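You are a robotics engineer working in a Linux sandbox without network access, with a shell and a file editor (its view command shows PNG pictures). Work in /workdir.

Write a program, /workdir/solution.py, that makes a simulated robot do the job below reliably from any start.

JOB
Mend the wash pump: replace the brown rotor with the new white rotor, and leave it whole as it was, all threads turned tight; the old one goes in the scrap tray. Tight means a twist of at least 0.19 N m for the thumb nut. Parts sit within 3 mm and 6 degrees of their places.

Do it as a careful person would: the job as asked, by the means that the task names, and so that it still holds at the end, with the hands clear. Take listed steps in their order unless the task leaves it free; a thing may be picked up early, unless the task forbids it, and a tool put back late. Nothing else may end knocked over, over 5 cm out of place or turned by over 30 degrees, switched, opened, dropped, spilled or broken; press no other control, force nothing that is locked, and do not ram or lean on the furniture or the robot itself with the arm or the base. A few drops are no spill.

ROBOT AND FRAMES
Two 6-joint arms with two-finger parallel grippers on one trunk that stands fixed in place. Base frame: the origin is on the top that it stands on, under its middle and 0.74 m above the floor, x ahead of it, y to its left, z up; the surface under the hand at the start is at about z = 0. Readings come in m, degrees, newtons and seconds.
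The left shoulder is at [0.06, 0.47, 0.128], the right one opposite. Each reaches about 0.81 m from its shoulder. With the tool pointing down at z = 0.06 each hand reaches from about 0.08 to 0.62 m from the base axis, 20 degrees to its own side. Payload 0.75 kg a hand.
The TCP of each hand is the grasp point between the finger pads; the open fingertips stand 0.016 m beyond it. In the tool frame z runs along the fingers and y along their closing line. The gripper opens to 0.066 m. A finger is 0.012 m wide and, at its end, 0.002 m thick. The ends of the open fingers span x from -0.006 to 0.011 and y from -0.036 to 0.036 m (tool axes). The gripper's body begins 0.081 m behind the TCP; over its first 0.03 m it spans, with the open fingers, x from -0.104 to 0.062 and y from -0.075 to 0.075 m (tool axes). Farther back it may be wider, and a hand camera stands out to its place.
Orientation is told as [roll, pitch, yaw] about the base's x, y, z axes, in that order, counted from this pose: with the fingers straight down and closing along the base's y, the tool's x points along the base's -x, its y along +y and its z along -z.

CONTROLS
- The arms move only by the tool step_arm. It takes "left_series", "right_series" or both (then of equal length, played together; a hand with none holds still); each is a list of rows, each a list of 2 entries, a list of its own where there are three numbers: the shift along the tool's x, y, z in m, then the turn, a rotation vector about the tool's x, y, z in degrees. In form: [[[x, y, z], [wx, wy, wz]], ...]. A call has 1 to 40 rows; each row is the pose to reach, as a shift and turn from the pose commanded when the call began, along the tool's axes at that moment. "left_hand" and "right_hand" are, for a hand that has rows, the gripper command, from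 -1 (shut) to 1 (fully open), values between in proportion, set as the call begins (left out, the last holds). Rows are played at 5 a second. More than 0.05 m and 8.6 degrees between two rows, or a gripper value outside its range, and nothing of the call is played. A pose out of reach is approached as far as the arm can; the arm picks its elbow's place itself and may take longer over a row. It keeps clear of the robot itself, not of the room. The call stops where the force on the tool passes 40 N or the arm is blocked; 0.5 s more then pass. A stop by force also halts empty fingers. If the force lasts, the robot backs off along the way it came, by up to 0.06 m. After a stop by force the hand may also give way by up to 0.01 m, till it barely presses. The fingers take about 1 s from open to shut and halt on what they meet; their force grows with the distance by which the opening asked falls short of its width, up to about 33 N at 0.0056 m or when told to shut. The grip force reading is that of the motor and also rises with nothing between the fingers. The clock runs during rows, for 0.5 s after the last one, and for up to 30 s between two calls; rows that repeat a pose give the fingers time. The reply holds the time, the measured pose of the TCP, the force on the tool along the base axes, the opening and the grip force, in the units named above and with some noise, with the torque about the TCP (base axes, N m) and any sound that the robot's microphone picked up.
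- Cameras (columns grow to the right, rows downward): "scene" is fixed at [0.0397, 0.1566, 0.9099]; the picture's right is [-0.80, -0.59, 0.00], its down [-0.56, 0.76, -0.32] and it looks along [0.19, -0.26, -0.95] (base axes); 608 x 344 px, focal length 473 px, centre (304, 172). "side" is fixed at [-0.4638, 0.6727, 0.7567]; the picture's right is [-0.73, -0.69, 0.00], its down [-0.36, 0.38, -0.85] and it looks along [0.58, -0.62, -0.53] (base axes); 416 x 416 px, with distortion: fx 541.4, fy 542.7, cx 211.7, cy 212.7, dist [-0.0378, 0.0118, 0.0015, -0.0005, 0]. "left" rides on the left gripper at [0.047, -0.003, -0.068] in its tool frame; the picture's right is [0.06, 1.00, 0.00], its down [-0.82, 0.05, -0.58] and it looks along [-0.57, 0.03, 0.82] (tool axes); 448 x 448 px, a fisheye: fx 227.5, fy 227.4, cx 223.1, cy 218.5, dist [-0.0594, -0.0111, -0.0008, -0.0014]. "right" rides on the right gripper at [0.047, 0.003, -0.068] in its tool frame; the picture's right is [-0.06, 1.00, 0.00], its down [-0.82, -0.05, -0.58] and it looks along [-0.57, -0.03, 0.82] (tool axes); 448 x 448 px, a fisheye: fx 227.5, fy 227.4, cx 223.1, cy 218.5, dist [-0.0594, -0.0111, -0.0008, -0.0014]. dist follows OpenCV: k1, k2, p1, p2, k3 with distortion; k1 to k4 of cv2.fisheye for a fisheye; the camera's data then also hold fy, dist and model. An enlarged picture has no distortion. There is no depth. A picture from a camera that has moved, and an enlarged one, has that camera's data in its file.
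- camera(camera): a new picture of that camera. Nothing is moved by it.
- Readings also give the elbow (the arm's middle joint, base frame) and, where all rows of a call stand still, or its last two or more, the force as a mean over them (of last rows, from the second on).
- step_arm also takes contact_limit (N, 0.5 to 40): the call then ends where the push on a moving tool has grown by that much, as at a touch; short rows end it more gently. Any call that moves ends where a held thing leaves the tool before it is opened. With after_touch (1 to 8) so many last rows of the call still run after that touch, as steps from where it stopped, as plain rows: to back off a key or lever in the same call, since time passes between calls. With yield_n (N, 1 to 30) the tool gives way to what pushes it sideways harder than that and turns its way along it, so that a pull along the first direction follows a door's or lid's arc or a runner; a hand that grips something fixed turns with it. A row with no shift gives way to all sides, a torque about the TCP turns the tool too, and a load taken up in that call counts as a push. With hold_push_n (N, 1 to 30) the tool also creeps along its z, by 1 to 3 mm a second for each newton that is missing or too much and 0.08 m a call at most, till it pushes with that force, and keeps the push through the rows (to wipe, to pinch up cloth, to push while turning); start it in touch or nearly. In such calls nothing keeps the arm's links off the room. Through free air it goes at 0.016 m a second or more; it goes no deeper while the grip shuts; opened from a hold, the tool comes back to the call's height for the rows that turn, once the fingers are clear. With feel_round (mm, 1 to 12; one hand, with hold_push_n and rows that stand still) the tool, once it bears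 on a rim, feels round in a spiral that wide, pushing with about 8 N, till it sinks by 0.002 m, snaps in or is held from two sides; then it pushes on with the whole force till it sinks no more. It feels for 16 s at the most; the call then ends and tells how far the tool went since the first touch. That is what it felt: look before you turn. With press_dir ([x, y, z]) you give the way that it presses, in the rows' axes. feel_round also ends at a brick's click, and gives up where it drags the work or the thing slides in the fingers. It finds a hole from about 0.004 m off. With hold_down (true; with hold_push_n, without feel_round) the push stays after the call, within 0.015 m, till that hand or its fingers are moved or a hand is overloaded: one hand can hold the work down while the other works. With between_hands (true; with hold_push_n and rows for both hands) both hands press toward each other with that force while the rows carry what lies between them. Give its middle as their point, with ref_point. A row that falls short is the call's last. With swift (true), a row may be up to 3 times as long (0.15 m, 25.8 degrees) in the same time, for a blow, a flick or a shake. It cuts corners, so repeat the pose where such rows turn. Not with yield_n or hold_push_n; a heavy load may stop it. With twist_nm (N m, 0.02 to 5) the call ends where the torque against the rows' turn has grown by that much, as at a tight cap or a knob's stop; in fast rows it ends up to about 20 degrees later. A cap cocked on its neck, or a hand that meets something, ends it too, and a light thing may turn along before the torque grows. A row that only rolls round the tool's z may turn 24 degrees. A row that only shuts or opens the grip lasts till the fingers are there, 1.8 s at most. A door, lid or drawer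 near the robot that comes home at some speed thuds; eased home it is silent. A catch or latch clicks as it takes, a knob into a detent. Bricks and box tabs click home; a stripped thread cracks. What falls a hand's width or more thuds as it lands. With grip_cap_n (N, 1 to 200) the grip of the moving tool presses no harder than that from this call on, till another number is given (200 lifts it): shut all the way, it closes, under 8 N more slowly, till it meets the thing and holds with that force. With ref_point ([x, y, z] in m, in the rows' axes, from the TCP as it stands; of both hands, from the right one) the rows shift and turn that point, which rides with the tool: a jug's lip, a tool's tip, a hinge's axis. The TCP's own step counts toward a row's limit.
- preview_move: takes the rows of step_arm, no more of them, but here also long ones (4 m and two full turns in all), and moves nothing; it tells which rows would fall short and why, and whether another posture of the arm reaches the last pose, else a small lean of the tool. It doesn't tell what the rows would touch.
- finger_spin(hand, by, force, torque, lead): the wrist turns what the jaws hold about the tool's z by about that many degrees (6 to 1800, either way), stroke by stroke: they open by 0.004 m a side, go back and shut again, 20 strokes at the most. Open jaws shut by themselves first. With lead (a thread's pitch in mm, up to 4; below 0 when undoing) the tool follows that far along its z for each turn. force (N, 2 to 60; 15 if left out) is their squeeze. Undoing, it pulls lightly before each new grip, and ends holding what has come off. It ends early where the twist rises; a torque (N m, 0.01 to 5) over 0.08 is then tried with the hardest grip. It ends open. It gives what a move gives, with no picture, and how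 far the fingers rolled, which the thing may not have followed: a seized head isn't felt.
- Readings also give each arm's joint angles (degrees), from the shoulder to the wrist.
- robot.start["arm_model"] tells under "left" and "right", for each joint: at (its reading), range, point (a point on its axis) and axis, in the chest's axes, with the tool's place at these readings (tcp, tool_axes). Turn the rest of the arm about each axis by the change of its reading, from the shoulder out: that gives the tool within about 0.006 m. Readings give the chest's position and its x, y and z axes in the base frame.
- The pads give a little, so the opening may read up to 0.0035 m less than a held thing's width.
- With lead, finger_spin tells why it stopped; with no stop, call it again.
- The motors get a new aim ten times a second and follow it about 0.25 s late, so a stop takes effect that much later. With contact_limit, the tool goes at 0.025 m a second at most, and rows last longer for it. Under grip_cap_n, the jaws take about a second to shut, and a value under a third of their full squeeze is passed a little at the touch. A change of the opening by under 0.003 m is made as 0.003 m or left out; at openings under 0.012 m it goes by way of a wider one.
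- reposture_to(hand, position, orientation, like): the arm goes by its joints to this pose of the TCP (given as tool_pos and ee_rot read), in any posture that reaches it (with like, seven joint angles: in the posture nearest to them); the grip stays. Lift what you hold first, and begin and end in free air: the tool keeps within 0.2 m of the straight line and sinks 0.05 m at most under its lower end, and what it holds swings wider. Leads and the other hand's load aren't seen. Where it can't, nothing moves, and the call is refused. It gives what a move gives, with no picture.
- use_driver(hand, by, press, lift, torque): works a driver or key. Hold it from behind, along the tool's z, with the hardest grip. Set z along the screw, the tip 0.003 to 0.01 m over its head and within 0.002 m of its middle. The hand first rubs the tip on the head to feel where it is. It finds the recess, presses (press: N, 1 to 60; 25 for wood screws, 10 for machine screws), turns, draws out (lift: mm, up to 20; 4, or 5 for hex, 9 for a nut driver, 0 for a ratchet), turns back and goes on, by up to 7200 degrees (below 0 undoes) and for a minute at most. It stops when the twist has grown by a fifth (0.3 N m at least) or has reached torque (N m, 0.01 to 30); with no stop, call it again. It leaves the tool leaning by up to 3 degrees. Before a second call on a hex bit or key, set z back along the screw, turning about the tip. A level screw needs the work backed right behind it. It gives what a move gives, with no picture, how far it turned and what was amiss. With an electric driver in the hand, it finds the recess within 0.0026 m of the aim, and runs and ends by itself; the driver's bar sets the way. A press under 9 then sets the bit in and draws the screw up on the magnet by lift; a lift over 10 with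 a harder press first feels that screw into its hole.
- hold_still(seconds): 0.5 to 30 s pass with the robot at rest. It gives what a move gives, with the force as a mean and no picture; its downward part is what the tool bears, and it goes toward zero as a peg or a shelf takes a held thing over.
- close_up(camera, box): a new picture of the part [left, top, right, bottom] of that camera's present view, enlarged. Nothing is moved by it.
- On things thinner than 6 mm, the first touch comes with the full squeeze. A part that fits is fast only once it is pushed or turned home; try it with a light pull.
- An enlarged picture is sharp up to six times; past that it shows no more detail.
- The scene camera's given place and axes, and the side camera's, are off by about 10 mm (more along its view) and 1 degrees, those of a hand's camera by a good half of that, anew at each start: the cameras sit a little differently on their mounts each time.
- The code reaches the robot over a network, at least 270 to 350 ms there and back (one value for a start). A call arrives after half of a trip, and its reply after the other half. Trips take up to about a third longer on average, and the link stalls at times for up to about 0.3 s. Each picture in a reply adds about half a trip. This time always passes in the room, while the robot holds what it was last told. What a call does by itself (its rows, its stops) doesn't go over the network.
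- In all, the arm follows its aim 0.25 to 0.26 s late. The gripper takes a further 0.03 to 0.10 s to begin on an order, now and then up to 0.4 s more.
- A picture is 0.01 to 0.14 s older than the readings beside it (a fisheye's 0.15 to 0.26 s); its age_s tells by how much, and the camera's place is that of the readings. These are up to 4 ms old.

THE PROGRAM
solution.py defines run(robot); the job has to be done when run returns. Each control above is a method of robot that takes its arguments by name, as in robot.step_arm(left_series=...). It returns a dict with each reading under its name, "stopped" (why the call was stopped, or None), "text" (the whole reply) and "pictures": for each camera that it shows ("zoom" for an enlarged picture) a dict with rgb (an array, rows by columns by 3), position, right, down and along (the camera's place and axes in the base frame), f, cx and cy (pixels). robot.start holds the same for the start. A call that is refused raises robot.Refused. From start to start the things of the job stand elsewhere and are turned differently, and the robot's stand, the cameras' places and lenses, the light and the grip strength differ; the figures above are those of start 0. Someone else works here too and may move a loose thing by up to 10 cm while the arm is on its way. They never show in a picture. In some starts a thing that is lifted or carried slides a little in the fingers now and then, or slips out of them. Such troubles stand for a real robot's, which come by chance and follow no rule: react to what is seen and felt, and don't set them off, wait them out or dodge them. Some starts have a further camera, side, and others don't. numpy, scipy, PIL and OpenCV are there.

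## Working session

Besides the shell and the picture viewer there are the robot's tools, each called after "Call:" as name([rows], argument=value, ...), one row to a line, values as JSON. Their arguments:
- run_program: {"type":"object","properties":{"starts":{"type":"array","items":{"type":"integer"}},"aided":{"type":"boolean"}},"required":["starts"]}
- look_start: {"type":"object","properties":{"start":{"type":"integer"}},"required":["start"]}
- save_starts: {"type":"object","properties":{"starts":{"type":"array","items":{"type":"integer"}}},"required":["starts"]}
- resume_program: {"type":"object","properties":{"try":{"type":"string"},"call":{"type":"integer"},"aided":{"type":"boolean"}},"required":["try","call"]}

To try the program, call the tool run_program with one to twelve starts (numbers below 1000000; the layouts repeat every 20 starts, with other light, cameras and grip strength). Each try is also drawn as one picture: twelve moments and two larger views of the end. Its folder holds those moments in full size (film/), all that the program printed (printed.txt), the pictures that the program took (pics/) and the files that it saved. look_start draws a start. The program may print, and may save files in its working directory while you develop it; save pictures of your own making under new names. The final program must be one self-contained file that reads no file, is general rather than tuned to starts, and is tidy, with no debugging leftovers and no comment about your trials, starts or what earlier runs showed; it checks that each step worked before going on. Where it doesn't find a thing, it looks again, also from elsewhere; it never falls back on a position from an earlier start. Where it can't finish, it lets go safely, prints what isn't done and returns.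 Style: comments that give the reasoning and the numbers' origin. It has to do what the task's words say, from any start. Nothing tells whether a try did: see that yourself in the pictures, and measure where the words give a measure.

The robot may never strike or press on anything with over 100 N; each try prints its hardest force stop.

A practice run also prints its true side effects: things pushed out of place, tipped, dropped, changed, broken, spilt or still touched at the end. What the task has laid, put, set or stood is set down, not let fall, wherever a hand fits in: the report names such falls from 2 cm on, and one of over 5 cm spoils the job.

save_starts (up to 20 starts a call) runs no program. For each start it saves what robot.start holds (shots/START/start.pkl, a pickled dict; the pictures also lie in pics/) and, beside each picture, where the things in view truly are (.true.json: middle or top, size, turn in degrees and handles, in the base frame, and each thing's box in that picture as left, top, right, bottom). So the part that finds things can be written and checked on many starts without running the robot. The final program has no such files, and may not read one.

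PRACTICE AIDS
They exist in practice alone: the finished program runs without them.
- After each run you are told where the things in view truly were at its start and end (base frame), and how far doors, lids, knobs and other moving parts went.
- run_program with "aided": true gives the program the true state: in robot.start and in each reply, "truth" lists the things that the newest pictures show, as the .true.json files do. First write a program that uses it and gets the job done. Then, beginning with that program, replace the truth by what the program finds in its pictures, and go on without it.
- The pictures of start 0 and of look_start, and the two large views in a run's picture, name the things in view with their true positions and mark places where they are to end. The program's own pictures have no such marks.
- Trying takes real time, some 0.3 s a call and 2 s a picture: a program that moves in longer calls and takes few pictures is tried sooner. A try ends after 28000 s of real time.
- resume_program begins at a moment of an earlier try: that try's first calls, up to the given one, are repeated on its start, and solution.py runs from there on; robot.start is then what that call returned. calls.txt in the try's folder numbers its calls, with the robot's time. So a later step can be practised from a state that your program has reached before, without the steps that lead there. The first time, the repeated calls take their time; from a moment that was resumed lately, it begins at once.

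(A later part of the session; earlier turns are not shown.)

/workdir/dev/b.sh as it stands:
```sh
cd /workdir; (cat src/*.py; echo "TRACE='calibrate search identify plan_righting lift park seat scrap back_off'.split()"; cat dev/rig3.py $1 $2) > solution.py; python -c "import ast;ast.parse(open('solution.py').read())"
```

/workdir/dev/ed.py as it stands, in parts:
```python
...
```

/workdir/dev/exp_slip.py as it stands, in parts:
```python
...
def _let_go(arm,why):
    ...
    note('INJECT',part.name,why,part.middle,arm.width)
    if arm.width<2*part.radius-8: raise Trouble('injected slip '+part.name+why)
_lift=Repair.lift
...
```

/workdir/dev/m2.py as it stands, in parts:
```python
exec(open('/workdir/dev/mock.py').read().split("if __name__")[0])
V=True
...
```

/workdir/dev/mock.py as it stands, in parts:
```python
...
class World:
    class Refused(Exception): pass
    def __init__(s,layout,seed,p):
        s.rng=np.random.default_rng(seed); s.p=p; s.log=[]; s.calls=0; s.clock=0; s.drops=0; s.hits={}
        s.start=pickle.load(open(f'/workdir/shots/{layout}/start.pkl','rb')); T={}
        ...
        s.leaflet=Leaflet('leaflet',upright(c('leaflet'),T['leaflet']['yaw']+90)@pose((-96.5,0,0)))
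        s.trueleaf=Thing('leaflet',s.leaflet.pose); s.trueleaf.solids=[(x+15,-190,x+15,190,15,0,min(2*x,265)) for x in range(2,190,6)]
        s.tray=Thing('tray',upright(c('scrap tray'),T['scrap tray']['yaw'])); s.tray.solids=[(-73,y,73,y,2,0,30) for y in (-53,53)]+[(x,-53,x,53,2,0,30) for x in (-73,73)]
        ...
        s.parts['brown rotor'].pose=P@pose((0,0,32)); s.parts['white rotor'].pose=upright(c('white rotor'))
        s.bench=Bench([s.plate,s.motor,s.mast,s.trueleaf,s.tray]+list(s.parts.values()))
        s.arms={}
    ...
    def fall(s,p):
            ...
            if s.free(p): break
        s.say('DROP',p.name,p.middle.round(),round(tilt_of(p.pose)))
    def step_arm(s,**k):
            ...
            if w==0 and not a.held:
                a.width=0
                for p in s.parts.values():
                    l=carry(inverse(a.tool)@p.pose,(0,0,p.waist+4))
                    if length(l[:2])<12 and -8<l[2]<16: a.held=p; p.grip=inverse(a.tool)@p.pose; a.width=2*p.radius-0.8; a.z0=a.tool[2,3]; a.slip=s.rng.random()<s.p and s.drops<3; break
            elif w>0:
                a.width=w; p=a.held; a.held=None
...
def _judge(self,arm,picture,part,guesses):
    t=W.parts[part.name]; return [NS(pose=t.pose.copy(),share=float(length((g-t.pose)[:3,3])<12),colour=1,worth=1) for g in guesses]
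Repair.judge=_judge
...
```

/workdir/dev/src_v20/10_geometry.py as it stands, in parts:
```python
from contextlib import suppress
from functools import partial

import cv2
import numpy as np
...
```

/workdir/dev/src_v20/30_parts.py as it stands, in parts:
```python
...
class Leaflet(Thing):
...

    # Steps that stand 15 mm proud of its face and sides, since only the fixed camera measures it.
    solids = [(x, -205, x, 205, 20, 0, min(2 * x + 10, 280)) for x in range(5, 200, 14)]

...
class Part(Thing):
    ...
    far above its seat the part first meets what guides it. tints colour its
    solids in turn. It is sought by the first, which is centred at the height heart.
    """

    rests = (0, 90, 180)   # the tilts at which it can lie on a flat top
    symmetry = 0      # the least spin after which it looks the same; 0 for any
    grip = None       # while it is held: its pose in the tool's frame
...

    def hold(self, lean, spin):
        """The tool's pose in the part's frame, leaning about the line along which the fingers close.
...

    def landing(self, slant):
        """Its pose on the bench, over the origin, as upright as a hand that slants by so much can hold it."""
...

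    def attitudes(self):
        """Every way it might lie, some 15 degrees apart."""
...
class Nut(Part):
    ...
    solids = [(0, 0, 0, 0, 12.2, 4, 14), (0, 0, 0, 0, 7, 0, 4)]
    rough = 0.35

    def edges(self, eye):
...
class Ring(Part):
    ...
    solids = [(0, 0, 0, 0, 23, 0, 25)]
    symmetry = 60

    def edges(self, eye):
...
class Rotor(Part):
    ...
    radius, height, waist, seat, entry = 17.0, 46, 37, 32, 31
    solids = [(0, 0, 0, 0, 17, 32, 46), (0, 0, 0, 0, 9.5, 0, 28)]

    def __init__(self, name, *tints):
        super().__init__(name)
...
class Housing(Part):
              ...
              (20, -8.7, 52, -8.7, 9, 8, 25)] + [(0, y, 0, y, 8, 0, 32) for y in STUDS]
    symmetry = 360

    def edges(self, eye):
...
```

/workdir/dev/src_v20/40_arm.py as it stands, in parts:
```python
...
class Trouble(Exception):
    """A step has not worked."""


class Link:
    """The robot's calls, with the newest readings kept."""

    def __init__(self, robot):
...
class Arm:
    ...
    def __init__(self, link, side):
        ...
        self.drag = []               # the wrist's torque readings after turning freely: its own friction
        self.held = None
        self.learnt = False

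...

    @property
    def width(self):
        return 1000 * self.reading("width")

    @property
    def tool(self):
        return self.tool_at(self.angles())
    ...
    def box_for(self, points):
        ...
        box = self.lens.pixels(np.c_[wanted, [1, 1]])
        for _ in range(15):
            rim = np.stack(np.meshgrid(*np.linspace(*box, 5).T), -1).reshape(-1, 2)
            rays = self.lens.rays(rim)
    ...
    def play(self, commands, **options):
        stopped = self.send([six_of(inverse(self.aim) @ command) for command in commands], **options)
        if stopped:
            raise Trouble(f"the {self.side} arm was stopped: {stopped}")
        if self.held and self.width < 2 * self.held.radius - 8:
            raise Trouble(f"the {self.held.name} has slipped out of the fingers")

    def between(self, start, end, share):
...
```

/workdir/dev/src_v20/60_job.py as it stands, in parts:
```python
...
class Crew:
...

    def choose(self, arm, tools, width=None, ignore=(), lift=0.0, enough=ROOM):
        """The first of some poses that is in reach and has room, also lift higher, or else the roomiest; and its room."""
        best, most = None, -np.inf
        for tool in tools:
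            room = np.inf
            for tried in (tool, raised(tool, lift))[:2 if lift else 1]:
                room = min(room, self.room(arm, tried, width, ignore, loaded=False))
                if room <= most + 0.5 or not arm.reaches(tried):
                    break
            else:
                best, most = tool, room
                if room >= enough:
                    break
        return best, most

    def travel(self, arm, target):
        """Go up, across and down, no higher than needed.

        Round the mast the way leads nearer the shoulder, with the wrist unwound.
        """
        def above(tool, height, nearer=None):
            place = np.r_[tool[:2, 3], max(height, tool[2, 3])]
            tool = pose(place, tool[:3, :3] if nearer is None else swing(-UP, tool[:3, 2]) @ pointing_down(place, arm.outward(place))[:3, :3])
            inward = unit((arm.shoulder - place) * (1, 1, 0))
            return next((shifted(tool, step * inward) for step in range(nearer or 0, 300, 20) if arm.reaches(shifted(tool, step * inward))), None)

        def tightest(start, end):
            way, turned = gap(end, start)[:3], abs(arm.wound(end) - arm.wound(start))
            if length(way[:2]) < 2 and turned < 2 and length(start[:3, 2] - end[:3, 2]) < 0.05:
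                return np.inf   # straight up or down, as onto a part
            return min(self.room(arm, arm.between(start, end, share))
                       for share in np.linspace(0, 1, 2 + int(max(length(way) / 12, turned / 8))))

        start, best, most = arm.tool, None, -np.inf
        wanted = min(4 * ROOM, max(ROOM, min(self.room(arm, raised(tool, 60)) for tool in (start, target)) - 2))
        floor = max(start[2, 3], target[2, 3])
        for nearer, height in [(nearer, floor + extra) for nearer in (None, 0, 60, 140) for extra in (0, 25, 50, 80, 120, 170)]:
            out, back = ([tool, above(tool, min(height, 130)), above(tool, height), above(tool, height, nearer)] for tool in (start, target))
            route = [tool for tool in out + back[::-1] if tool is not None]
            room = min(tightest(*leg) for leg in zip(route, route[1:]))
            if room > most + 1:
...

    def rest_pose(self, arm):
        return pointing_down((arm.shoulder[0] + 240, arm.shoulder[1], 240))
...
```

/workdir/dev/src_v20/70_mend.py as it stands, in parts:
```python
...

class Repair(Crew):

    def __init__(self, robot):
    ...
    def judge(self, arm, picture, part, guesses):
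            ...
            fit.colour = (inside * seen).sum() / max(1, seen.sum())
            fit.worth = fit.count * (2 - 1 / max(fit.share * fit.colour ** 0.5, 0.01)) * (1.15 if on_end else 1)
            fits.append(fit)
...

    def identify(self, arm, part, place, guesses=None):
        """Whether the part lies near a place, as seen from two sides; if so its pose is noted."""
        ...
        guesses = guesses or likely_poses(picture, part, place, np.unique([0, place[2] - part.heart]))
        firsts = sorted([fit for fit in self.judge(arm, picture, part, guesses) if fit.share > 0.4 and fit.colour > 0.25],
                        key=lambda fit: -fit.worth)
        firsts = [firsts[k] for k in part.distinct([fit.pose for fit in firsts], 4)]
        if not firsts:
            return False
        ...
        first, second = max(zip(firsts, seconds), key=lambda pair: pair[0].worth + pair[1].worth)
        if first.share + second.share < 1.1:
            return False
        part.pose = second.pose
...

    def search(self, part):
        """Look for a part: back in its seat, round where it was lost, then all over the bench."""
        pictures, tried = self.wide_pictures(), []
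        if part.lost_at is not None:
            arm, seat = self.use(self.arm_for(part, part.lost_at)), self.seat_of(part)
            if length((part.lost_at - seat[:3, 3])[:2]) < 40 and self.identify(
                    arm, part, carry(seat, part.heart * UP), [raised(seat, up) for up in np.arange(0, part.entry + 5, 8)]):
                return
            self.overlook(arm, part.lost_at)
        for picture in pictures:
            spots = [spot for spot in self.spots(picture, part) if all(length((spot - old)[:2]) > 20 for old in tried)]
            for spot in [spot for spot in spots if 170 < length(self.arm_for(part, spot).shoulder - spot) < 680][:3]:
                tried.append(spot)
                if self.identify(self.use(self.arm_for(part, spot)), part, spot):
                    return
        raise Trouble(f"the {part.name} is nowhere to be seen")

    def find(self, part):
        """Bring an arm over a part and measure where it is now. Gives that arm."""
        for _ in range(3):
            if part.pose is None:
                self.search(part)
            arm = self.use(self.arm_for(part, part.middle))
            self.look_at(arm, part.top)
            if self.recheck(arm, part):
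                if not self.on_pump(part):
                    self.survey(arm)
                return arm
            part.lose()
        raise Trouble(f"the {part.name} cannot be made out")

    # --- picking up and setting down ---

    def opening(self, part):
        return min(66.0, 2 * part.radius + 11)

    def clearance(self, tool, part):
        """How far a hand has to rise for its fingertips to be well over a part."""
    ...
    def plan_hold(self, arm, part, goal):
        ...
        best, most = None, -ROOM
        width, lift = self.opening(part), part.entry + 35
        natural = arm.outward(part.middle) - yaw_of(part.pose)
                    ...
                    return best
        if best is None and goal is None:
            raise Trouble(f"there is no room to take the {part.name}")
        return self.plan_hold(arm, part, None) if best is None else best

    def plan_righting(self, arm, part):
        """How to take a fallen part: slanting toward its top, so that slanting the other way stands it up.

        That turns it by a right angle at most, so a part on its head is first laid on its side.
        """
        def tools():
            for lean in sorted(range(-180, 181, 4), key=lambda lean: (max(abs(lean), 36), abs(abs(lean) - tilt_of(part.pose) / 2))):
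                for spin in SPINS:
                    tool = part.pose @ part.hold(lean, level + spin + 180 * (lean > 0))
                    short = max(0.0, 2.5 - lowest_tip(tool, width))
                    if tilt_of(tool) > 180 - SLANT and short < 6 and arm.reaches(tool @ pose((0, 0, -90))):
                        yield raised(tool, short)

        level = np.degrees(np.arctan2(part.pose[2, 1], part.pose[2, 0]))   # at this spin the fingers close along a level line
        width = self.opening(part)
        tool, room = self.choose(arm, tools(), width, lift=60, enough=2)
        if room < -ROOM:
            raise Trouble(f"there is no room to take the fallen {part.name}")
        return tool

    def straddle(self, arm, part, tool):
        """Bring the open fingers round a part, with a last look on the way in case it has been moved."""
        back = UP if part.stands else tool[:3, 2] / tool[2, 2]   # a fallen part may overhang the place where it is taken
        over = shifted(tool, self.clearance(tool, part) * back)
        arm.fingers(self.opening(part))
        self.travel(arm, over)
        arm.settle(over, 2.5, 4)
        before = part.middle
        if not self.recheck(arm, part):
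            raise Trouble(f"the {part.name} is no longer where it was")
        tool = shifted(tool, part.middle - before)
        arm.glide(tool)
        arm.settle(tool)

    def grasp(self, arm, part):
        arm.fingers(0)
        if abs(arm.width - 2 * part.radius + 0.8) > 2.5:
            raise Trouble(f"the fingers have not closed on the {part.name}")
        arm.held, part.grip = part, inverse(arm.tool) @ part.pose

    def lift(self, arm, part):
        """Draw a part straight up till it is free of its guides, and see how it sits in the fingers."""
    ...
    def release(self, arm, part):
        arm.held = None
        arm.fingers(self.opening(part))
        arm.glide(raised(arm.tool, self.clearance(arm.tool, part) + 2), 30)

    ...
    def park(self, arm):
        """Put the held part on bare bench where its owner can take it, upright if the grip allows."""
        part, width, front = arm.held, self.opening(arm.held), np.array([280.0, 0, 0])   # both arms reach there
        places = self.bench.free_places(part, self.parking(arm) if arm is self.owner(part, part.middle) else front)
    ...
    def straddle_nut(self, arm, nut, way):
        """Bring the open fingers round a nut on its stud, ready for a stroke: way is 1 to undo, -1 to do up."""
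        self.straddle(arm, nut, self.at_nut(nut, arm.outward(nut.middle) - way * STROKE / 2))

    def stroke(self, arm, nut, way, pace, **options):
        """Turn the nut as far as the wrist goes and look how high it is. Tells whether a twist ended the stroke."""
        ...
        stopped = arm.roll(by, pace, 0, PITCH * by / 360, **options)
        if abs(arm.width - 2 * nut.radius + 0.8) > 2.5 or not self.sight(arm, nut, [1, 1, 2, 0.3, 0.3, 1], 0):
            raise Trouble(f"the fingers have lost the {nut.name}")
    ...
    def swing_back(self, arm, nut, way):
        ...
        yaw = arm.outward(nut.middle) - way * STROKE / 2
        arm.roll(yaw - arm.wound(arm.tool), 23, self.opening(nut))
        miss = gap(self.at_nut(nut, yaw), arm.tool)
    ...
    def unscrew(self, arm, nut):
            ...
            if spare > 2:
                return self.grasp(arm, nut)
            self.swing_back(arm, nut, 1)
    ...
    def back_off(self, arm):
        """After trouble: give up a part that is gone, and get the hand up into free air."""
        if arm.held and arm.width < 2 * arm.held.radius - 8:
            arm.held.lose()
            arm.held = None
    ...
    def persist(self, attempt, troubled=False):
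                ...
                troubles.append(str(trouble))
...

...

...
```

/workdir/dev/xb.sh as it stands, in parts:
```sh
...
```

View /workdir/pics/m.png

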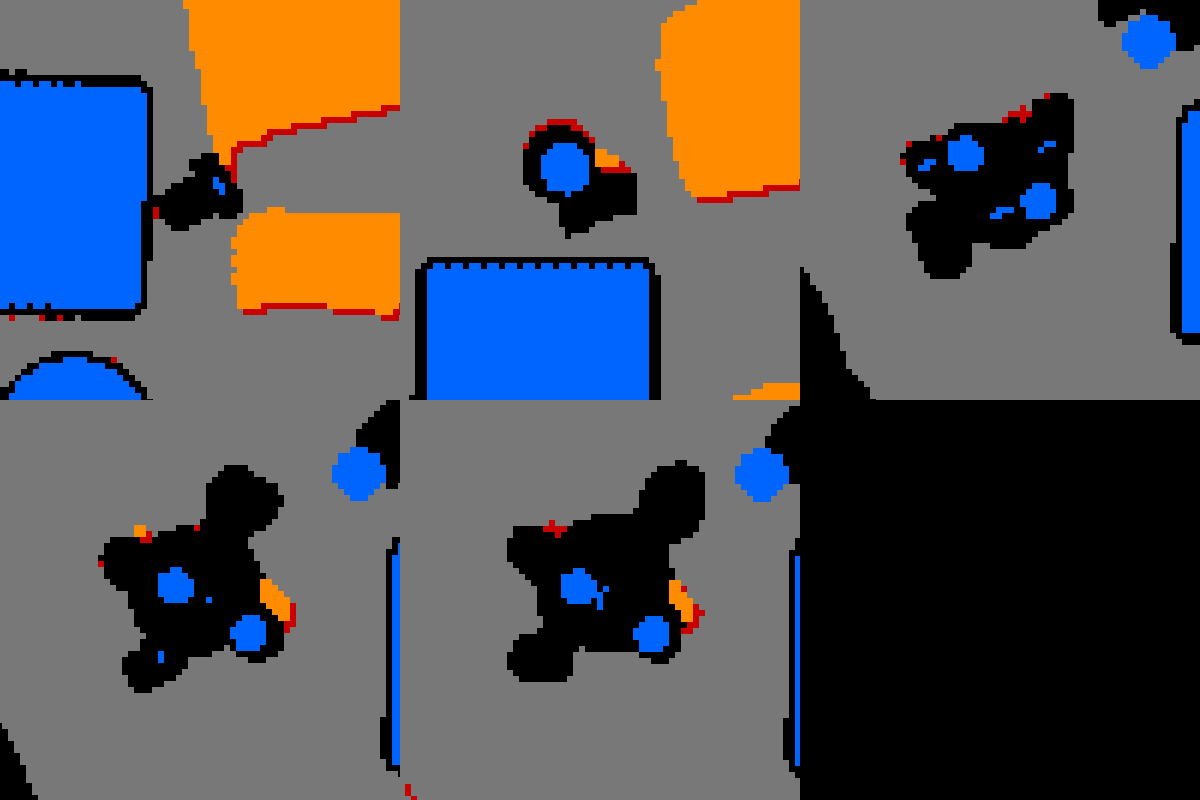

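```bash
cd /workdir && cat > /tmp/p1.py <<'E'
exec(open('/workdir/dev/ed.py').read())
# ---- parts
f='src/30_parts.py'
sub(f,'''    # Steps that stand 15 mm proud of its face and sides, since only the fixed camera measures it.
    solids = [(x, -205, x, 205, 20, 0, min(2 * x + 10, 280)) for x in range(5, 200, 14)]''',
'''    # Only the fixed camera measures it, so these steps stand 15 mm proud of it, except at its foot, where parts may roll.
    solids = [(x, -205, x, 205, 20, 0, min(2 * x + 10, 280)) for x in range(19, 200, 14)]''')
sub(f,'''    solids in turn. It is sought by the first, which is centred at the height heart.
    """
''','''    solids in turn. It is sought by the first, which is centred at the height heart.
    spare_grips are other ways to take it when it has fallen: a point, the width
    there, and whether the fingers close along the axis instead of across it.
    """
''')
between(f,'    def hold(self, lean, spin):','    def landing(','''    def hold(self, lean, spin, point=None, endwise=False):
        """The tool's pose in the part's frame, leaning about the line along which the fingers close.

        From the side, the tips must pass well beyond the axis, and the pads' middle must lie on it.
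        """
        axes = turn([0, 0, spin]) @ turn([0, -lean, 0]) @ FINGERS_DOWN @ turn([0, 0, 90 * endwise])
        sideways = np.sin(np.radians(lean)) ** 2
        return pose(point or (0, 0, self.waist + 3), axes) @ pose((-PAD_MIDDLE * sideways, 0, 3 + 3 * sideways - TIP))

''')
sub(f,'''    def attitudes(self):''','''    def tipped(self, start):
        """A pose tipped about the heart by 20 and 40 degrees, to eight sides."""
        heart, sides = pose(self.heart * UP), circle((0, 0, 0), 1, 1, count=8)[:, :3]
        return [bridged(start @ heart, np.r_[0, 0, 0, angle * side]) @ inverse(heart) for angle in (20, 40) for side in sides]

    def attitudes(self):''')
sub(f,'''    rough = 0.35
''','''    spare_grips = [((0, 0, 7), 14, True)]
    rough = 0.35
''')
sub(f,'''    symmetry = 60
''','''    spare_grips = [((0, 0, 12.5), 25, True)]
    symmetry = 60
''')
sub(f,'''    solids = [(0, 0, 0, 0, 17, 32, 46), (0, 0, 0, 0, 9.5, 0, 28)]
''','''    solids = [(0, 0, 0, 0, 17, 32, 46), (0, 0, 0, 0, 9.5, 0, 28)]
    spare_grips = [((0, 0, 19), 19, False), ((0, 0, 7), 19, False), ((0, 0, 23), 46, True)]
''')
sub(f,'''    symmetry = 360
''','''    spare_grips = [((0, 0, 51), 29.2, False), ((0, 0, 16), 57.5, False)] + [((0, y, 16), 16, False) for y in STUDS]
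    symmetry = 360
''')
# ---- arm
f='src/40_arm.py'
sub(f,'''    """A step has not worked."""
''','''    """A step has not worked."""


class Slip(Trouble):
    """A part has left the fingers. That comes by chance, so it is no reason to give up."""
''')
sub(f,'''        self.held = None
        self.learnt''','''        self.held, self.held_width = None, 0.0
        self.learnt''')
sub(f,'''    @property
    def tool(self):''','''    @property
    def has_lost(self):
        return self.held is not None and self.width < self.held_width - 7

    @property
    def tool(self):''')
sub(f,'''        if stopped:
            raise Trouble(f"the {self.side} arm was stopped: {stopped}")
        if self.held and self.width < 2 * self.held.radius - 8:
            raise Trouble(f"the {self.held.name} has slipped out of the fingers")
''','''        if self.has_lost:
            raise Slip(f"the {self.held.name} has slipped out of the fingers")
        if stopped:
            raise Trouble(f"the {self.side} arm was stopped: {stopped}")
''')
# ---- crew
f='src/60_job.py'
between(f,'    def choose(','    def rest_pose(','''    def choose(self, arm, tools, width=None, ignore=(), lift=0.0, enough=ROOM):
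        """The first of some poses that is in reach and has room, or else the roomiest; and its room.

        With lift, the pose must be in reach that much higher too, and have room to go on rising.
        """
        best, most = None, -np.inf
        for tool in tools:
            room = np.inf
            for up in (0, lift, lift + 70) if lift else (0,):
                room = min(room, self.room(arm, raised(tool, up), width, ignore, loaded=False))
                if room <= most + 0.5 or up <= lift and not arm.reaches(raised(tool, up)):
                    break
            else:
                best, most = tool, room
                if room >= enough:
                    break
        return best, most

    def tightest(self, arm, route):
        """The least room along a route. Going straight up or down, as onto a part, is not judged."""
        least = np.inf
        for start, end in zip(route, route[1:]):
            way, turned = gap(end, start)[:3], abs(arm.wound(end) - arm.wound(start))
            if length(way[:2]) > 2 or turned > 2 or length(start[:3, 2] - end[:3, 2]) > 0.05:
                shares = np.linspace(0, 1, 2 + int(max(length(way) / 12, turned / 8)))
                least = min(least, *(self.room(arm, arm.between(start, end, share)) for share in shares))
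        return least

    def way_up(self, arm, tool, height, nearer, unwound):
        """A route from a pose up to a height and nearer the shoulder. Under the mast, it goes sideways first."""
        def above(height, nearer=0, unwound=False):
            place = np.r_[tool[:2, 3], max(height, tool[2, 3])]
            axes = swing(-UP, tool[:3, 2]) @ pointing_down(place, arm.outward(place))[:3, :3] if unwound else tool[:3, :3]
            inward = unit((arm.shoulder - place) * (1, 1, 0))
            return next(filter(arm.reaches, (pose(place + step * inward, axes) for step in range(nearer, 300, 20))), None)

        middles = [[above(min(height, 130)), above(height)]]   # at 130 the fingertips are over the studs
        middles += [[above(low), above(low, nearer)] for low in (130, 0) if nearer]
        top = above(height, nearer, unwound)
        routes = [[corner for corner in (tool, *middle, top) if corner is not None] for middle in middles]
        return max(routes, key=partial(self.tightest, arm)) if nearer else routes[0]

    def travel(self, arm, target):
        """Go up, across and down, no higher than needed. Round the mast, go nearer the shoulder with the wrist unwound."""
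        start, best, most = arm.tool, None, -np.inf
        wanted = min(4 * ROOM, max(ROOM, min(self.room(arm, raised(tool, 60)) for tool in (start, target)) - 2))
        for detour, extra in product(((0, False), (0, True), (60, True), (140, True)), (0, 25, 50, 80, 120, 170)):
            out, back = (self.way_up(arm, tool, max(start[2, 3], target[2, 3]) + extra, *detour) for tool in (start, target))
            room = self.tightest(arm, out + back[::-1])
            if room > most + 1:
                best, most = out + back[::-1], room
            if room >= wanted:
                break
        if most < -ROOM:
            raise Trouble(f"the {arm.side} arm has no clear way")
        corners = [start]
        for tool, after in zip(best[1:], best[2:]):
            if length(gap(tool, corners[-1])) + length(gap(after, tool)) > length(gap(after, corners[-1])) + 1:
                corners.append(tool)
        arm.move(*corners[1:], target)

''')
sub('src/10_geometry.py','from functools import partial\n','from functools import partial\nfrom itertools import product\n')
# ---- job
f='src/70_mend.py'
sub(f,"max(fit.share * fit.colour ** 0.5, 0.01)","max(fit.share * (1 + fit.colour) / 2, 0.01)")
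sub(f,'''    def identify(self, arm, part, place, guesses=None):''','''    def candidates(self, arm, picture, part, guesses):
        """The few best fits that differ. If none is good, the part may lean on something, so more attitudes are tried."""
        fits = self.judge(arm, picture, part, guesses)
        best = max(fits, key=lambda fit: fit.count)
        if 0.3 < best.share < 0.75:
            fits += self.judge(arm, picture, part, part.tipped(best.pose))
        fits = sorted([fit for fit in fits if fit.share > 0.4 and fit.count >= 20 and fit.colour > 0.15], key=lambda fit: -fit.worth)
        return [fits[k] for k in part.distinct([fit.pose for fit in fits], 4)]

    def identify(self, arm, part, place, guesses=None):''')
between(f,"        firsts = sorted([fit for fit in self.judge(","        if not firsts:","        firsts = self.candidates(arm, picture, part, guesses)\n")
sub(f,"        if first.share + second.share < 1.1:\n","        if first.worth + second.worth < 0 or second.count < 20:\n")
between(f,'    def search(self, part):','    # --- picking up','''    def search(self, part):
        """Ever more poses at which a part seems to be: as last seen, in its seat, near where it was lost, anywhere."""
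        if part.pose is not None:
            yield
            part.lose()
        tried = []
        if part.lost_at is not None:
            arm, seat = self.use(self.arm_for(part, part.lost_at)), self.seat_of(part)
            in_seat = [raised(seat, up) for up in np.arange(0, part.entry + 5, 8)]
            if length((part.lost_at - seat[:3, 3])[:2]) < 40 and self.identify(arm, part, carry(seat, part.heart * UP), in_seat):
                yield
                part.pose = None
            self.overlook(self.use(arm), part.lost_at)
        for picture in self.wide_pictures():
            spots = [spot for spot in self.spots(picture, part) if all(length((spot - old)[:2]) > 20 for old in tried)]
            for spot in [spot for spot in spots if 170 < length(self.arm_for(part, spot).shoulder - spot) < 680][:3]:
                tried.append(spot)
                if self.identify(self.use(self.arm_for(part, spot)), part, spot):
                    yield
                    part.pose = None

    def find(self, part):
        """Bring an arm over a part and measure where it is now. Gives that arm."""
        for _ in self.search(part):
            arm = self.use(self.arm_for(part, part.middle))
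            self.look_at(arm, part.top)
            if self.recheck(arm, part):
                if not self.on_pump(part):
                    self.survey(arm)
                return arm
        raise Trouble(f"the {part.name} is nowhere to be seen")

''')
between(f,'    def opening(self, part):','    def clearance(','')
s=open('/workdir/'+f).read(); s=s.replace('self.opening(arm.held)','opening(arm.held.girth)').replace('self.opening(part)','opening(part.girth)').replace('self.opening(nut)','opening(nut.girth)').replace('2 * nut.radius','nut.girth'); open('/workdir/'+f,'w').write(s)
sub(f,'''class Repair(Crew):
''','''def opening(girth):
    return min(66.0, girth + 11)


class Repair(Crew):
''')
sub(f,'''        if best is None and goal is None:
            raise Trouble(f"there is no room to take the {part.name}")
        return self.plan_hold(arm, part, None) if best is None else best
''','''        return self.plan_hold(arm, part, None) if best is None and goal is not None else best
''')
between(f,'    def plan_righting(','    def lift(','''    def plan_righting(self, arm, part):
        """How to take a fallen part, and its width there. The hand slants toward its top, so that slanting the other way stands it up.

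        That turns it by a right angle at most, so a part on its head is first laid on its side.
        One that is hemmed in is taken wherever the fingers fit, to be put down in the open.
        """
        def tools(point, girth, endwise):
            for lean, spin in product((90, -90) if endwise else leans, SPINS):
                hold = part.hold(lean, level + spin + 180 * (lean > 0), point, endwise)
                if tilt_of(part.pose @ hold) > 180 - SLANT:
                    short = max(0.0, 2.5 - lowest_tip(part.pose @ hold, opening(girth)))
                    tool = raised(part.pose @ hold, short)
                    closes = distances(carry(hold, hand_points(girth + 3)), part.solids).min() > 0   # on nothing else of it
                    if short < 6 and closes and arm.reaches(tool @ pose((0, 0, -90))):
                        yield tool

        leans = sorted(range(-180, 181, 4), key=lambda lean: (max(abs(lean), 36), abs(abs(lean) - tilt_of(part.pose) / 2)))
        level = np.degrees(np.arctan2(part.pose[2, 1], part.pose[2, 0]))   # at this spin the fingers close along a level line
        best, most = None, -ROOM
        for point, girth, endwise in [(None, part.girth, False)] + part.spare_grips:
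            tool, room = self.choose(arm, tools(point, girth, endwise), opening(girth), lift=60, enough=2)
            if room > most:
                best, most = (tool, girth), room
            if most > 0.5:
                break
        if best is None:
            raise Trouble(f"there is no room to take the {part.name}")
        return best

    def straddle(self, arm, part, tool, girth):
        """Bring the open fingers round a part, with a last look on the way in case it has been moved."""
        back = UP if part.stands else tool[:3, 2] / tool[2, 2]   # a fallen part may overhang the place where it is taken
        over = shifted(tool, self.clearance(tool, part) * back)
        arm.fingers(opening(girth))
        self.travel(arm, over)
        arm.settle(over, 2.5, 4)
        before = part.middle
        if not self.recheck(arm, part):
            raise Trouble(f"the {part.name} is no longer where it was")
        tool = shifted(tool, part.middle - before)
        arm.glide(tool)
        arm.settle(tool)

    def grasp(self, arm, part, girth):
        arm.fingers(0)
        if not girth - 5 < arm.width < girth + 1.7:   # the pads give a little
            raise Trouble(f"the fingers have not closed on the {part.name}")
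        arm.held, arm.held_width, part.grip = part, arm.width, inverse(arm.tool) @ part.pose

''')
sub(f,'''        arm.held = None
        arm.fingers(opening(part.girth))
        arm.glide(raised(arm.tool, self.clearance''','''        arm.held = None
        arm.fingers(opening(max(part.girth, arm.width)))
        arm.glide(raised(arm.tool, self.clearance''')
sub(f,"self.at_nut(nut, arm.outward(nut.middle) - way * STROKE / 2))\n\n    def stroke","self.at_nut(nut, arm.outward(nut.middle) - way * STROKE / 2), nut.girth)\n\n    def stroke")
sub(f,"return self.grasp(arm, nut)","return self.grasp(arm, nut, nut.girth)")
sub(f,"arm.outward(nut.middle)) @ pose((-PAD_MIDDLE, 0, 0)))\n        tight","arm.outward(nut.middle)) @ pose((-PAD_MIDDLE, 0, 0)), nut.girth)\n        tight")
sub(f,"        if arm.held and arm.width < 2 * arm.held.radius - 8:\n","        if arm.has_lost:\n")
sub(f,"for _ in range(15):\n            try:","for _ in range(25):\n            try:")
sub(f,"if troubles.count(str(trouble)) > 2:","if troubles.count(str(trouble)) > 2 and not isinstance(trouble, Slip):")
sub(f,'raise Trouble("fifteen attempts have failed")','raise Trouble("attempt after attempt has failed")')
sub(f,'''            self.straddle(arm, part, self.plan_hold(arm, part, goal) if part.stands else self.plan_righting(arm, part))
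            self.grasp(arm, part)
''','''            tool = self.plan_hold(arm, part, goal) if part.stands else None
            tool, girth = self.plan_righting(arm, part) if tool is None else (tool, part.girth)
            self.straddle(arm, part, tool, girth)
            self.grasp(arm, part, girth)
''')
sub(f,'''        if not (put and arm is self.owner(part, part.middle) and part.lean < 40 and put(arm)):''','''        well_held = arm is self.owner(part, part.middle) and part.lean < 40 and abs(arm.width - part.girth) < 5
        if not (put and well_held and put(arm)):''')
sub('src/30_parts.py','''    @property
    def middle(self):''','''    @property
    def girth(self):
        return 2 * self.radius

    @property
    def middle(self):''')
E
python /tmp/p1.py && sed -i 's/if arm.width<2\*part.radius-8: raise Trouble/if arm.has_lost: raise Slip/' dev/exp_slip.py && sed -i "s/TRACE='calibrate search/TRACE='calibrate find/" dev/b.sh && sed -i 's/job.opening(part)/45/' dev/t29.py && sed -i "s/    job,LOG=restore(run,step)/    job,LOG=restore(run,step); job.left.held_width=job.right.held_width=0/" dev/t27.py && OMP_NUM_THREADS=1 python dev/t29.py
```

```text
40 384 [168.21 -75.79  12.7 ] 77
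  best -6.79860253421943 (array([177.38, -92.35,  25.84]), 177, 80, {'motor': np.float64(-0.8), 'brown rotor': np.float64(6.0), 'map': np.float64(-6.8)}, 'closing line', np.float64(-0.0))
  best -0.17942503141238753 (array([165.27, -75.1 ,  22.37]), 164, 84, {'plate': np.float64(15.1), 'motor': np.float64(-0.2), 'mast': np.float64(22.6), 'brown rotor': np.float64(7.7), 'map': np.float64(-11.9)}, 'closing line', np.float64(0.25))
  best 2.5 (array([162.37, -65.24,  19.64]), 151, 48, {'plate': np.float64(4.9), 'motor': np.float64(21.1), 'brown rotor': np.float64(9.6), 'map': np.float64(-4.1)}, 'closing line', np.float64(-0.0))
51 300 [385.97  60.2   11.59] 77
  best -6.52529728055087 (array([387.28,  81.86,  29.64]), 139, 44, {'plate': np.float64(25.7), 'brown rotor': np.float64(2.8), 'white rotor': np.float64(-6.5), 'map': np.float64(2.5)}, 'closing line', np.float64(-0.49))
  best -9.295170373568489 (array([382.06,  53.31,  24.15]), 151, 76, {'plate': np.float64(9.2), 'motor': np.float64(-9.3), 'brown rotor': np.float64(6.3), 'white rotor': np.float64(-0.8), 'map': np.float64(-8.0)}, 'closing line', np.float64(0.49))
  best -17.333101820953694 (array([386.45,  39.31,  21.41]), 159, 92, {'plate': np.float64(15.7), 'motor': np.float64(13.5), 'brown rotor': np.float64(11.5), 'white rotor': np.float64(13.0), 'map': np.float64(-16.1)}, 'closing line', np.float64(0.25))
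  best -1.848916194511439 (array([386.82,  58.12,  25.81]), 160, 90, {'motor': np.float64(19.9), 'brown rotor': np.float64(-1.6), 'white rotor': np.float64(-3.3), 'map': np.float64(3.9)}, 'closing line', np.float64(0.23))
40 200 [188.   232.95  28.48] 135
  best -5.435272077952212 (array([170.47, 225.15,  22.  ]), 139, 96, {'plate': np.float64(-5.4), 'motor': np.float64(21.4), 'mast': np.float64(18.2), 'first thumb nut': np.float64(-4.5), 'housing': np.float64(1.3), 'map': np.float64(-5.1)}, 'closing line', np.float64(-0.18))
  best -3.7780980360076697 (array([164.52, 225.86,  16.63]), 137, 92, {'plate': np.float64(20.1), 'first thumb nut': np.float64(-3.5), 'housing': np.float64(4.0), 'map': np.float64(-3.8)}, 'closing line', np.float64(0.0))
  best 2.597862072614788 (array([200.42, 236.7 ,  47.6 ]), 159, 156, {'first thumb nut': np.float64(20.1), 'second thumb nut': np.float64(22.8), 'housing': np.float64(-6.2)}, 'closing line', np.float64(-0.0))
40 225 [209.96 239.71  30.48] 142
  best -inf None
  best -12.325338173710279 (array([212.47, 217.93,  18.86]), 140, 104, {'plate': np.float64(-11.4), 'motor': np.float64(-8.7), 'first thumb nut': np.float64(-3.6), 'second thumb nut': np.float64(15.9), 'housing': np.float64(-2.4), 'diffuser ring': np.float64(-12.3), 'brown rotor': np.float64(-6.3), 'white rotor': np.float64(-3.2), 'map': np.float64(-3.4)}, 'closing line', np.float64(0.16))
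  best 2.5762916795223347 (array([212.24, 240.97,  46.6 ]), 148, 112, {'motor': np.float64(19.1), 'leaflet': np.float64(27.2), 'first thumb nut': np.float64(29.1), 'second thumb nut': np.float64(14.5), 'housing': np.float64(-6.0), 'white rotor': np.float64(2.6), 'map': np.float64(28.9)}, 'closing line', np.float64(-0.16))
40 251 [210.42 241.89  30.4 ] 150
  best -inf None
  best -10.791437440632107 (array([204.26, 223.24,  15.44]), 138, 108, {'plate': np.float64(-10.8), 'motor': np.float64(-9.8), 'first thumb nut': np.float64(3.8), 'second thumb nut': np.float64(15.1), 'housing': np.float64(0.4), 'diffuser ring': np.float64(-6.2), 'brown rotor': np.float64(-1.1), 'white rotor': np.float64(18.2), 'map': np.float64(-9.1)}, 'closing line', np.float64(-0.0))
  best 4.26556889390551 (array([217.38, 243.11,  48.85]), 147, 132, {'leaflet': np.float64(23.3), 'second thumb nut': np.float64(12.8), 'housing': np.float64(-6.2), 'white rotor': np.float64(7.3), 'map': np.float64(26.7)}, 'closing line', np.float64(-0.35))
```

```bash
cd /workdir && python - <<'E'
import json,glob
for l in (0,1,16):
    T={}
    for f in glob.glob(f'/workdir/shots/{l}/pics/*.true.json'):
        for x in json.load(open(f))['things']: T[x['name']]=x
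    for n,x in T.items(): print(l,n,x.get('centre'),x.get('size'),x.get('yaw'))
E
```

```text
0 pump motor [0.156, 0.03, 0.055] [0.122, 0.091, 0.094] -90.0
0 white rotor [0.29, 0.13, 0.023] [0.034, 0.034, 0.046] -134.0
0 diffuser ring [0.17, 0.03, 0.071] [0.046, 0.046, 0.025] -90.0
0 pump housing [0.186, 0.03, 0.086] [0.12, 0.09, 0.056] -90.0
0 thumb nut [0.17, -0.022, 0.097] [0.025, 0.025, 0.014] -90.0
0 brown rotor [0.17, 0.03, 0.055] [0.034, 0.034, 0.046] -90.0
0 scrap None [0.144, 0.104] -77.0
0 leaflet [0.496, -0.004, 0.133] [0.42, 0.193, 0.265] -81.0
0 scrap tray [0.274, -0.156, 0.015] [0.15, 0.11, 0.03] -77.0
1 pump motor [0.206, 0.03, 0.055] [0.122, 0.091, 0.094] -90.0
1 white rotor [0.155, -0.1, 0.023] [0.034, 0.034, 0.046] -164.0
1 diffuser ring [0.22, 0.03, 0.071] [0.046, 0.046, 0.025] -90.0
1 pump housing [0.236, 0.03, 0.086] [0.12, 0.09, 0.056] -90.0
1 thumb nut [0.22, -0.022, 0.097] [0.025, 0.025, 0.014] -90.0
1 brown rotor [0.22, 0.03, 0.055] [0.034, 0.034, 0.046] -90.0
1 scrap None [0.144, 0.104] -96.0
1 scrap tray [0.335, -0.171, 0.015] [0.15, 0.11, 0.03] -96.0
1 leaflet [0.594, -0.086, 0.133] [0.42, 0.193, 0.265] -83.0
16 pump motor [0.156, 0.03, 0.055] [0.122, 0.091, 0.094] -90.0
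16 white rotor [-0.073, -0.117, 0.023] [0.034, 0.034, 0.046] -5.0
16 diffuser ring [0.17, 0.03, 0.071] [0.046, 0.046, 0.025] -90.0
16 pump housing [0.186, 0.03, 0.086] [0.12, 0.09, 0.056] -90.0
16 thumb nut [0.17, -0.022, 0.097] [0.025, 0.025, 0.014] -90.0
16 brown rotor [0.17, 0.03, 0.055] [0.034, 0.034, 0.046] -90.0
16 scrap None [0.144, 0.104] -109.0
16 leaflet [0.52, 0.047, 0.133] [0.42, 0.193, 0.265] -99.0
16 scrap tray [0.262, -0.177, 0.015] [0.15, 0.11, 0.03] -109.0
```

```bash
cd /workdir && python - <<'E'
exec(open('/workdir/dev/ed.py').read())
f='dev/mock.py'
between(f,"                for p in s.parts.values():\n                    l=carry(inverse(a.tool)","            elif w>0:",'''                ys=np.arange(-33,33.1,0.25); pads=np.array([(3,y,z) for z in (TIP-2,TIP-6,TIP-10) for y in ys]); best=0
                for p in s.parts.values():
                    if p.name in('diffuser ring','brown rotor','white rotor') and p.pose[2,3]>30 and any(q is not p and not isinstance(q,Nut) and q.radius!=17 and q.name<'z' and q.pose[2,3]>50 and length((q.pose-p.pose)[:2,3])<3 and (q.name=='housing' or p.radius==17) for q in s.parts.values()): continue
                    inside=(distances(carry(inverse(p.pose)@a.tool,pads),p.solids)<0)&(np.abs(pads[:,1])<w0/2+1)
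                    if inside.sum()>best: best=inside.sum(); got=p; span=np.ptp(pads[inside,1])
                if best>10: p=got; a.held=p; p.grip=inverse(a.tool)@p.pose; a.width=span-0.8; a.z0=a.tool[2,3]; a.slip=s.rng.random()<s.p and s.drops<3
''')
sub(f,"                a.width=0\n","                w0=a.width; a.width=0\n")
sub(f,"        s.say('DROP'","""        if s.rng.random()<s.roll:
            way=turn([0,0,s.rng.uniform(0,360)])[0]
            for k in range(60):
                old=p.pose; p.pose=shifted(old,2*way)
                if not s.free(p) or p.middle[0]<-120: p.pose=old; break
        s.say('DROP'""")
sub(f,"    class Refused(Exception): pass\n","    class Refused(Exception): pass\n    roll=0.5\n")
sub(f,"s.bench=Bench([s.plate,s.motor,s.mast,s.trueleaf,s.tray]+list(s.parts.values()))","""s.block=Thing('block',upright((P[0,3]-55,-165,0),90)); s.block.solids=[(-45,y,45,y,8,0,30) for y in(-14,0,14)]
        s.bench=Bench([s.plate,s.motor,s.mast,s.trueleaf,s.tray]+list(s.parts.values()))
        if all(distances(carry(inverse(t.pose),carry(s.block.pose,s.block.skin(15))),t.solids).min()>0 for t in s.bench.things): s.bench.things.append(s.block)""")
sub(f,"colour=1,worth=1) for g in guesses]","colour=1,worth=1 if length((g-t.pose)[:3,3])<12 else -9,count=50) for g in guesses]")
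sub(f,"s.trueleaf.solids=[(x+15,-190,x+15,190,15,0,min(2*x,265)) for x in range(2,190,6)]","s.trueleaf.solids=[(x+15,-195,x+15,195,15,0,min(2*x,265)) for x in range(2,190,6)]")
E
cat > dev/m7.py <<'E'
# one fallen part, to be stood up on bare bench
exec(open('/workdir/dev/mock.py').read().split("if __name__")[0])
def case(seed):
    global W
    rng=np.random.default_rng(seed); layout=seed%20; W=World(layout,seed,0); W.roll=0.7; job=Repair(W); t=time.process_time()
    job.plate.pose=job.motor.pose=W.plate.pose; job.leaflet.pose=W.leaflet.pose; job.tray=find_tray(NS(pose=raised(W.tray.pose,500)))
    order=job.nuts+[job.housing,job.ring,job.old_rotor,job.new_rotor]; k=rng.integers(6); part=order[k]
    for p in order: p.pose=W.parts[p.name].pose
    for a in(job.left,job.right): a.learnt=True
    for y in(-200,200): job.bench.survey(NS(pose=pose((200,y,400))))
    for a in(job.left,job.right): a.move(job.rest_pose(a))
    for p in order[:min(k,4)]:
        p.pose=W.parts[p.name].pose=upright(job.bench.free_places(p,job.parking(job.left))[0]); job.bench.survey(NS(pose=pose((200,200,400))))
    if k==5: job.old_rotor.pose=W.parts['brown rotor'].pose=upright(job.tray)
    job.working=job.owner(part,part.middle); W.fall(W.parts[part.name]); part.lose(); picks=[]
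    g=job.grasp
    def grasp(arm,p,girth): g(arm,p,girth); picks.append((arm.side[0],round(girth),round(p.lean)))
    job.grasp=grasp
    class O:
        def write(s,x): x.strip() and W.say('>>',x)
    ok=True
    with contextlib.redirect_stdout(O()):
        try: job.persist(lambda:job.move_part(part,lambda p:p.stands and len(picks)>0))
        except Trouble as e: ok=False; W.say('STOP',e)
    return f'{seed} {"ok" if ok else "FAIL"} cpu {time.process_time()-t:.0f} {W.log[0]} {picks}\n'+''.join('      '+l+'\n' for l in W.log[1:] if '>>' in l or not ok or V)+''.join(f'      !! {k} {v:.1f}\n' for k,v in W.hits.items())
if __name__=='__main__':
    A=sys.argv[1:]; L=range(*map(int,A[0].split(':'))) if ':' in A[0] else [int(x) for x in A]; V=len(L)<3
    for r in Pool(2).imap(case,L): print(r,end='',flush=True)
E
OMP_NUM_THREADS=1 timeout 570 python dev/m7.py 0:80 2>&1 | tee /tmp/m7.txt | cut -c1-150
```

```text
0 ok cpu 19 2 DROP white rotor [296. 124.  23.] 0 [('l', 34, 0)]
1 ok cpu 19 2 DROP housing [318. 189.  27.] 120 [('l', 29, 76)]
2 ok cpu 18 2 DROP white rotor [ 68. 299.  15.] 75 [('l', 34, 36)]
3 ok cpu 19 2 DROP brown rotor [226. 242.  23.] 0 [('l', 34, 0)]
4 ok cpu 18 2 DROP brown rotor [186.  68.  23.] 0 [('r', 34, 0)]
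5 ok cpu 18 2 DROP brown rotor [184. -21.  23.] 0 [('r', 34, 0)]
6 FAIL cpu 15 2 DROP housing [284. -46.  51.] 120 [('r', 29, 84)]
      31 >> there is no free place for the housing; trying again
      32 >> there is no free place for the housing; trying again
      33 STOP there is no free place for the housing
7 ok cpu 22 2 DROP white rotor [153. -14.  15.] 75 [('r', 34, 56)]
8 ok cpu 19 2 DROP brown rotor [186. 105.  23.] 0 [('l', 34, 0)]
9 ok cpu 14 2 DROP housing [97. 98. 28.] 0 [('l', 29, 0)]
10 ok cpu 18 2 DROP brown rotor [ 270. -131.   23.] 0 [('r', 34, 0)]
11 ok cpu 16 2 DROP first thumb nut [380. 295.  12.] 90 [('l', 24, 48)]
12 ok cpu 29 2 DROP diffuser ring [103. -41.  13.] 180 [('l', 46, 168), ('l', 46, 64)]
13 ok cpu 19 2 DROP white rotor [236.  -5.  23.] 0 [('r', 34, 0)]
14 ok cpu 24 2 DROP first thumb nut [254. 238.   7.] 180 [('l', 24, 136), ('l', 24, 64)]
15 ok cpu 18 2 DROP white rotor [148. 103.  15.] 75 [('l', 34, 36)]
16 ok cpu 23 2 DROP diffuser ring [ 11. 207.  23.] 90 [('l', 46, 48)]
17 ok cpu 18 2 DROP brown rotor [294.  -4.  23.] 0 [('r', 34, 0)]
18 ok cpu 18 2 DROP white rotor [254.  57.  23.] 0 [('l', 34, 0)]
19 ok cpu 29 2 DROP diffuser ring [158.  96.  13.] 180 [('l', 46, 136), ('l', 46, 68)]
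20 FAIL cpu 60 2 DROP white rotor [358. 143.  23.] 180 []
      24 >> the white rotor is nowhere to be seen; trying again
      46 >> the white rotor is nowhere to be seen; trying again
      68 STOP the white rotor is nowhere to be seen
21 ok cpu 52 2 DROP second thumb nut [222. -57.   7.] 180 [('l', 24, 144), ('l', 24, 60)]
      !! hit housing take>straddle -6.1
      !! hit white rotor take>straddle -6.9
22 ok cpu 46 2 DROP brown rotor [206. -90.  23.] 180 [('r', 34, 160), ('r', 34, 72)]
23 ok cpu 35 2 DROP first thumb nut [253. 167.   7.] 180 [('l', 24, 136), ('l', 24, 60)]
24 ok cpu 21 2 DROP housing [259. 172.  29.] 90 [('l', 29, 84), ('l', 29, 48)]
25 ok cpu 16 2 DROP diffuser ring [246. 181.  12.] 0 [('l', 46, 12)]
26 ok cpu 17 2 DROP white rotor [ 245. -171.   15.] 75 [('r', 34, 36)]
      !! hit block take>straddle -5.4
27 ok cpu 21 2 DROP first thumb nut [326. 117.   7.] 180 [('l', 24, 136), ('l', 24, 44)]
28 ok cpu 39 2 DROP diffuser ring [399.   9.  12.] 0 [('l', 46, 12)]
29 FAIL cpu 59 2 DROP white rotor [ 367. -135.   23.] 0 []
      29 >> the white rotor is nowhere to be seen; trying again
      57 >> the white rotor is nowhere to be seen; trying again
      85 STOP the white rotor is nowhere to be seen
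30 ok cpu 18 2 DROP first thumb nut [341. 115.  12.] 90 [('l', 24, 48)]
31 ok cpu 33 2 DROP diffuser ring [290.  -3.  13.] 180 [('l', 46, 136), ('l', 46, 52)]
32 FAIL cpu 60 2 DROP white rotor [360. -29.  15.] 75 []
      25 >> the white rotor is nowhere to be seen; trying again
      49 >> the white rotor is nowhere to be seen; trying again
      73 STOP the white rotor is nowhere to be seen
33 ok cpu 34 2 DROP white rotor [79. 10. 23.] 180 [('l', 34, 136), ('l', 34, 40)]
      !! hit motor take>straddle -5.3
34 ok cpu 30 2 DROP first thumb nut [286. 217.   7.] 180 [('l', 24, 136), ('l', 24, 64)]
35 ok cpu 35 2 DROP first thumb nut [294. 206.   7.] 180 [('l', 24, 136), ('l', 24, 52)]
36 ok cpu 52 2 DROP housing [147. -57.  29.] 90 [('l', 29, 88), ('l', 29, 60)]
37 ok cpu 16 2 DROP first thumb nut [314. 183.   7.] 0 [('l', 24, 12)]
38 FAIL cpu 21 2 DROP second thumb nut [ 145. -103.   12.] 90 []
      23 >> there is no room to take the second thumb nut; trying again
      27 >> there is no room to take the second thumb nut; trying again
      31 STOP there is no room to take the second thumb nut
```

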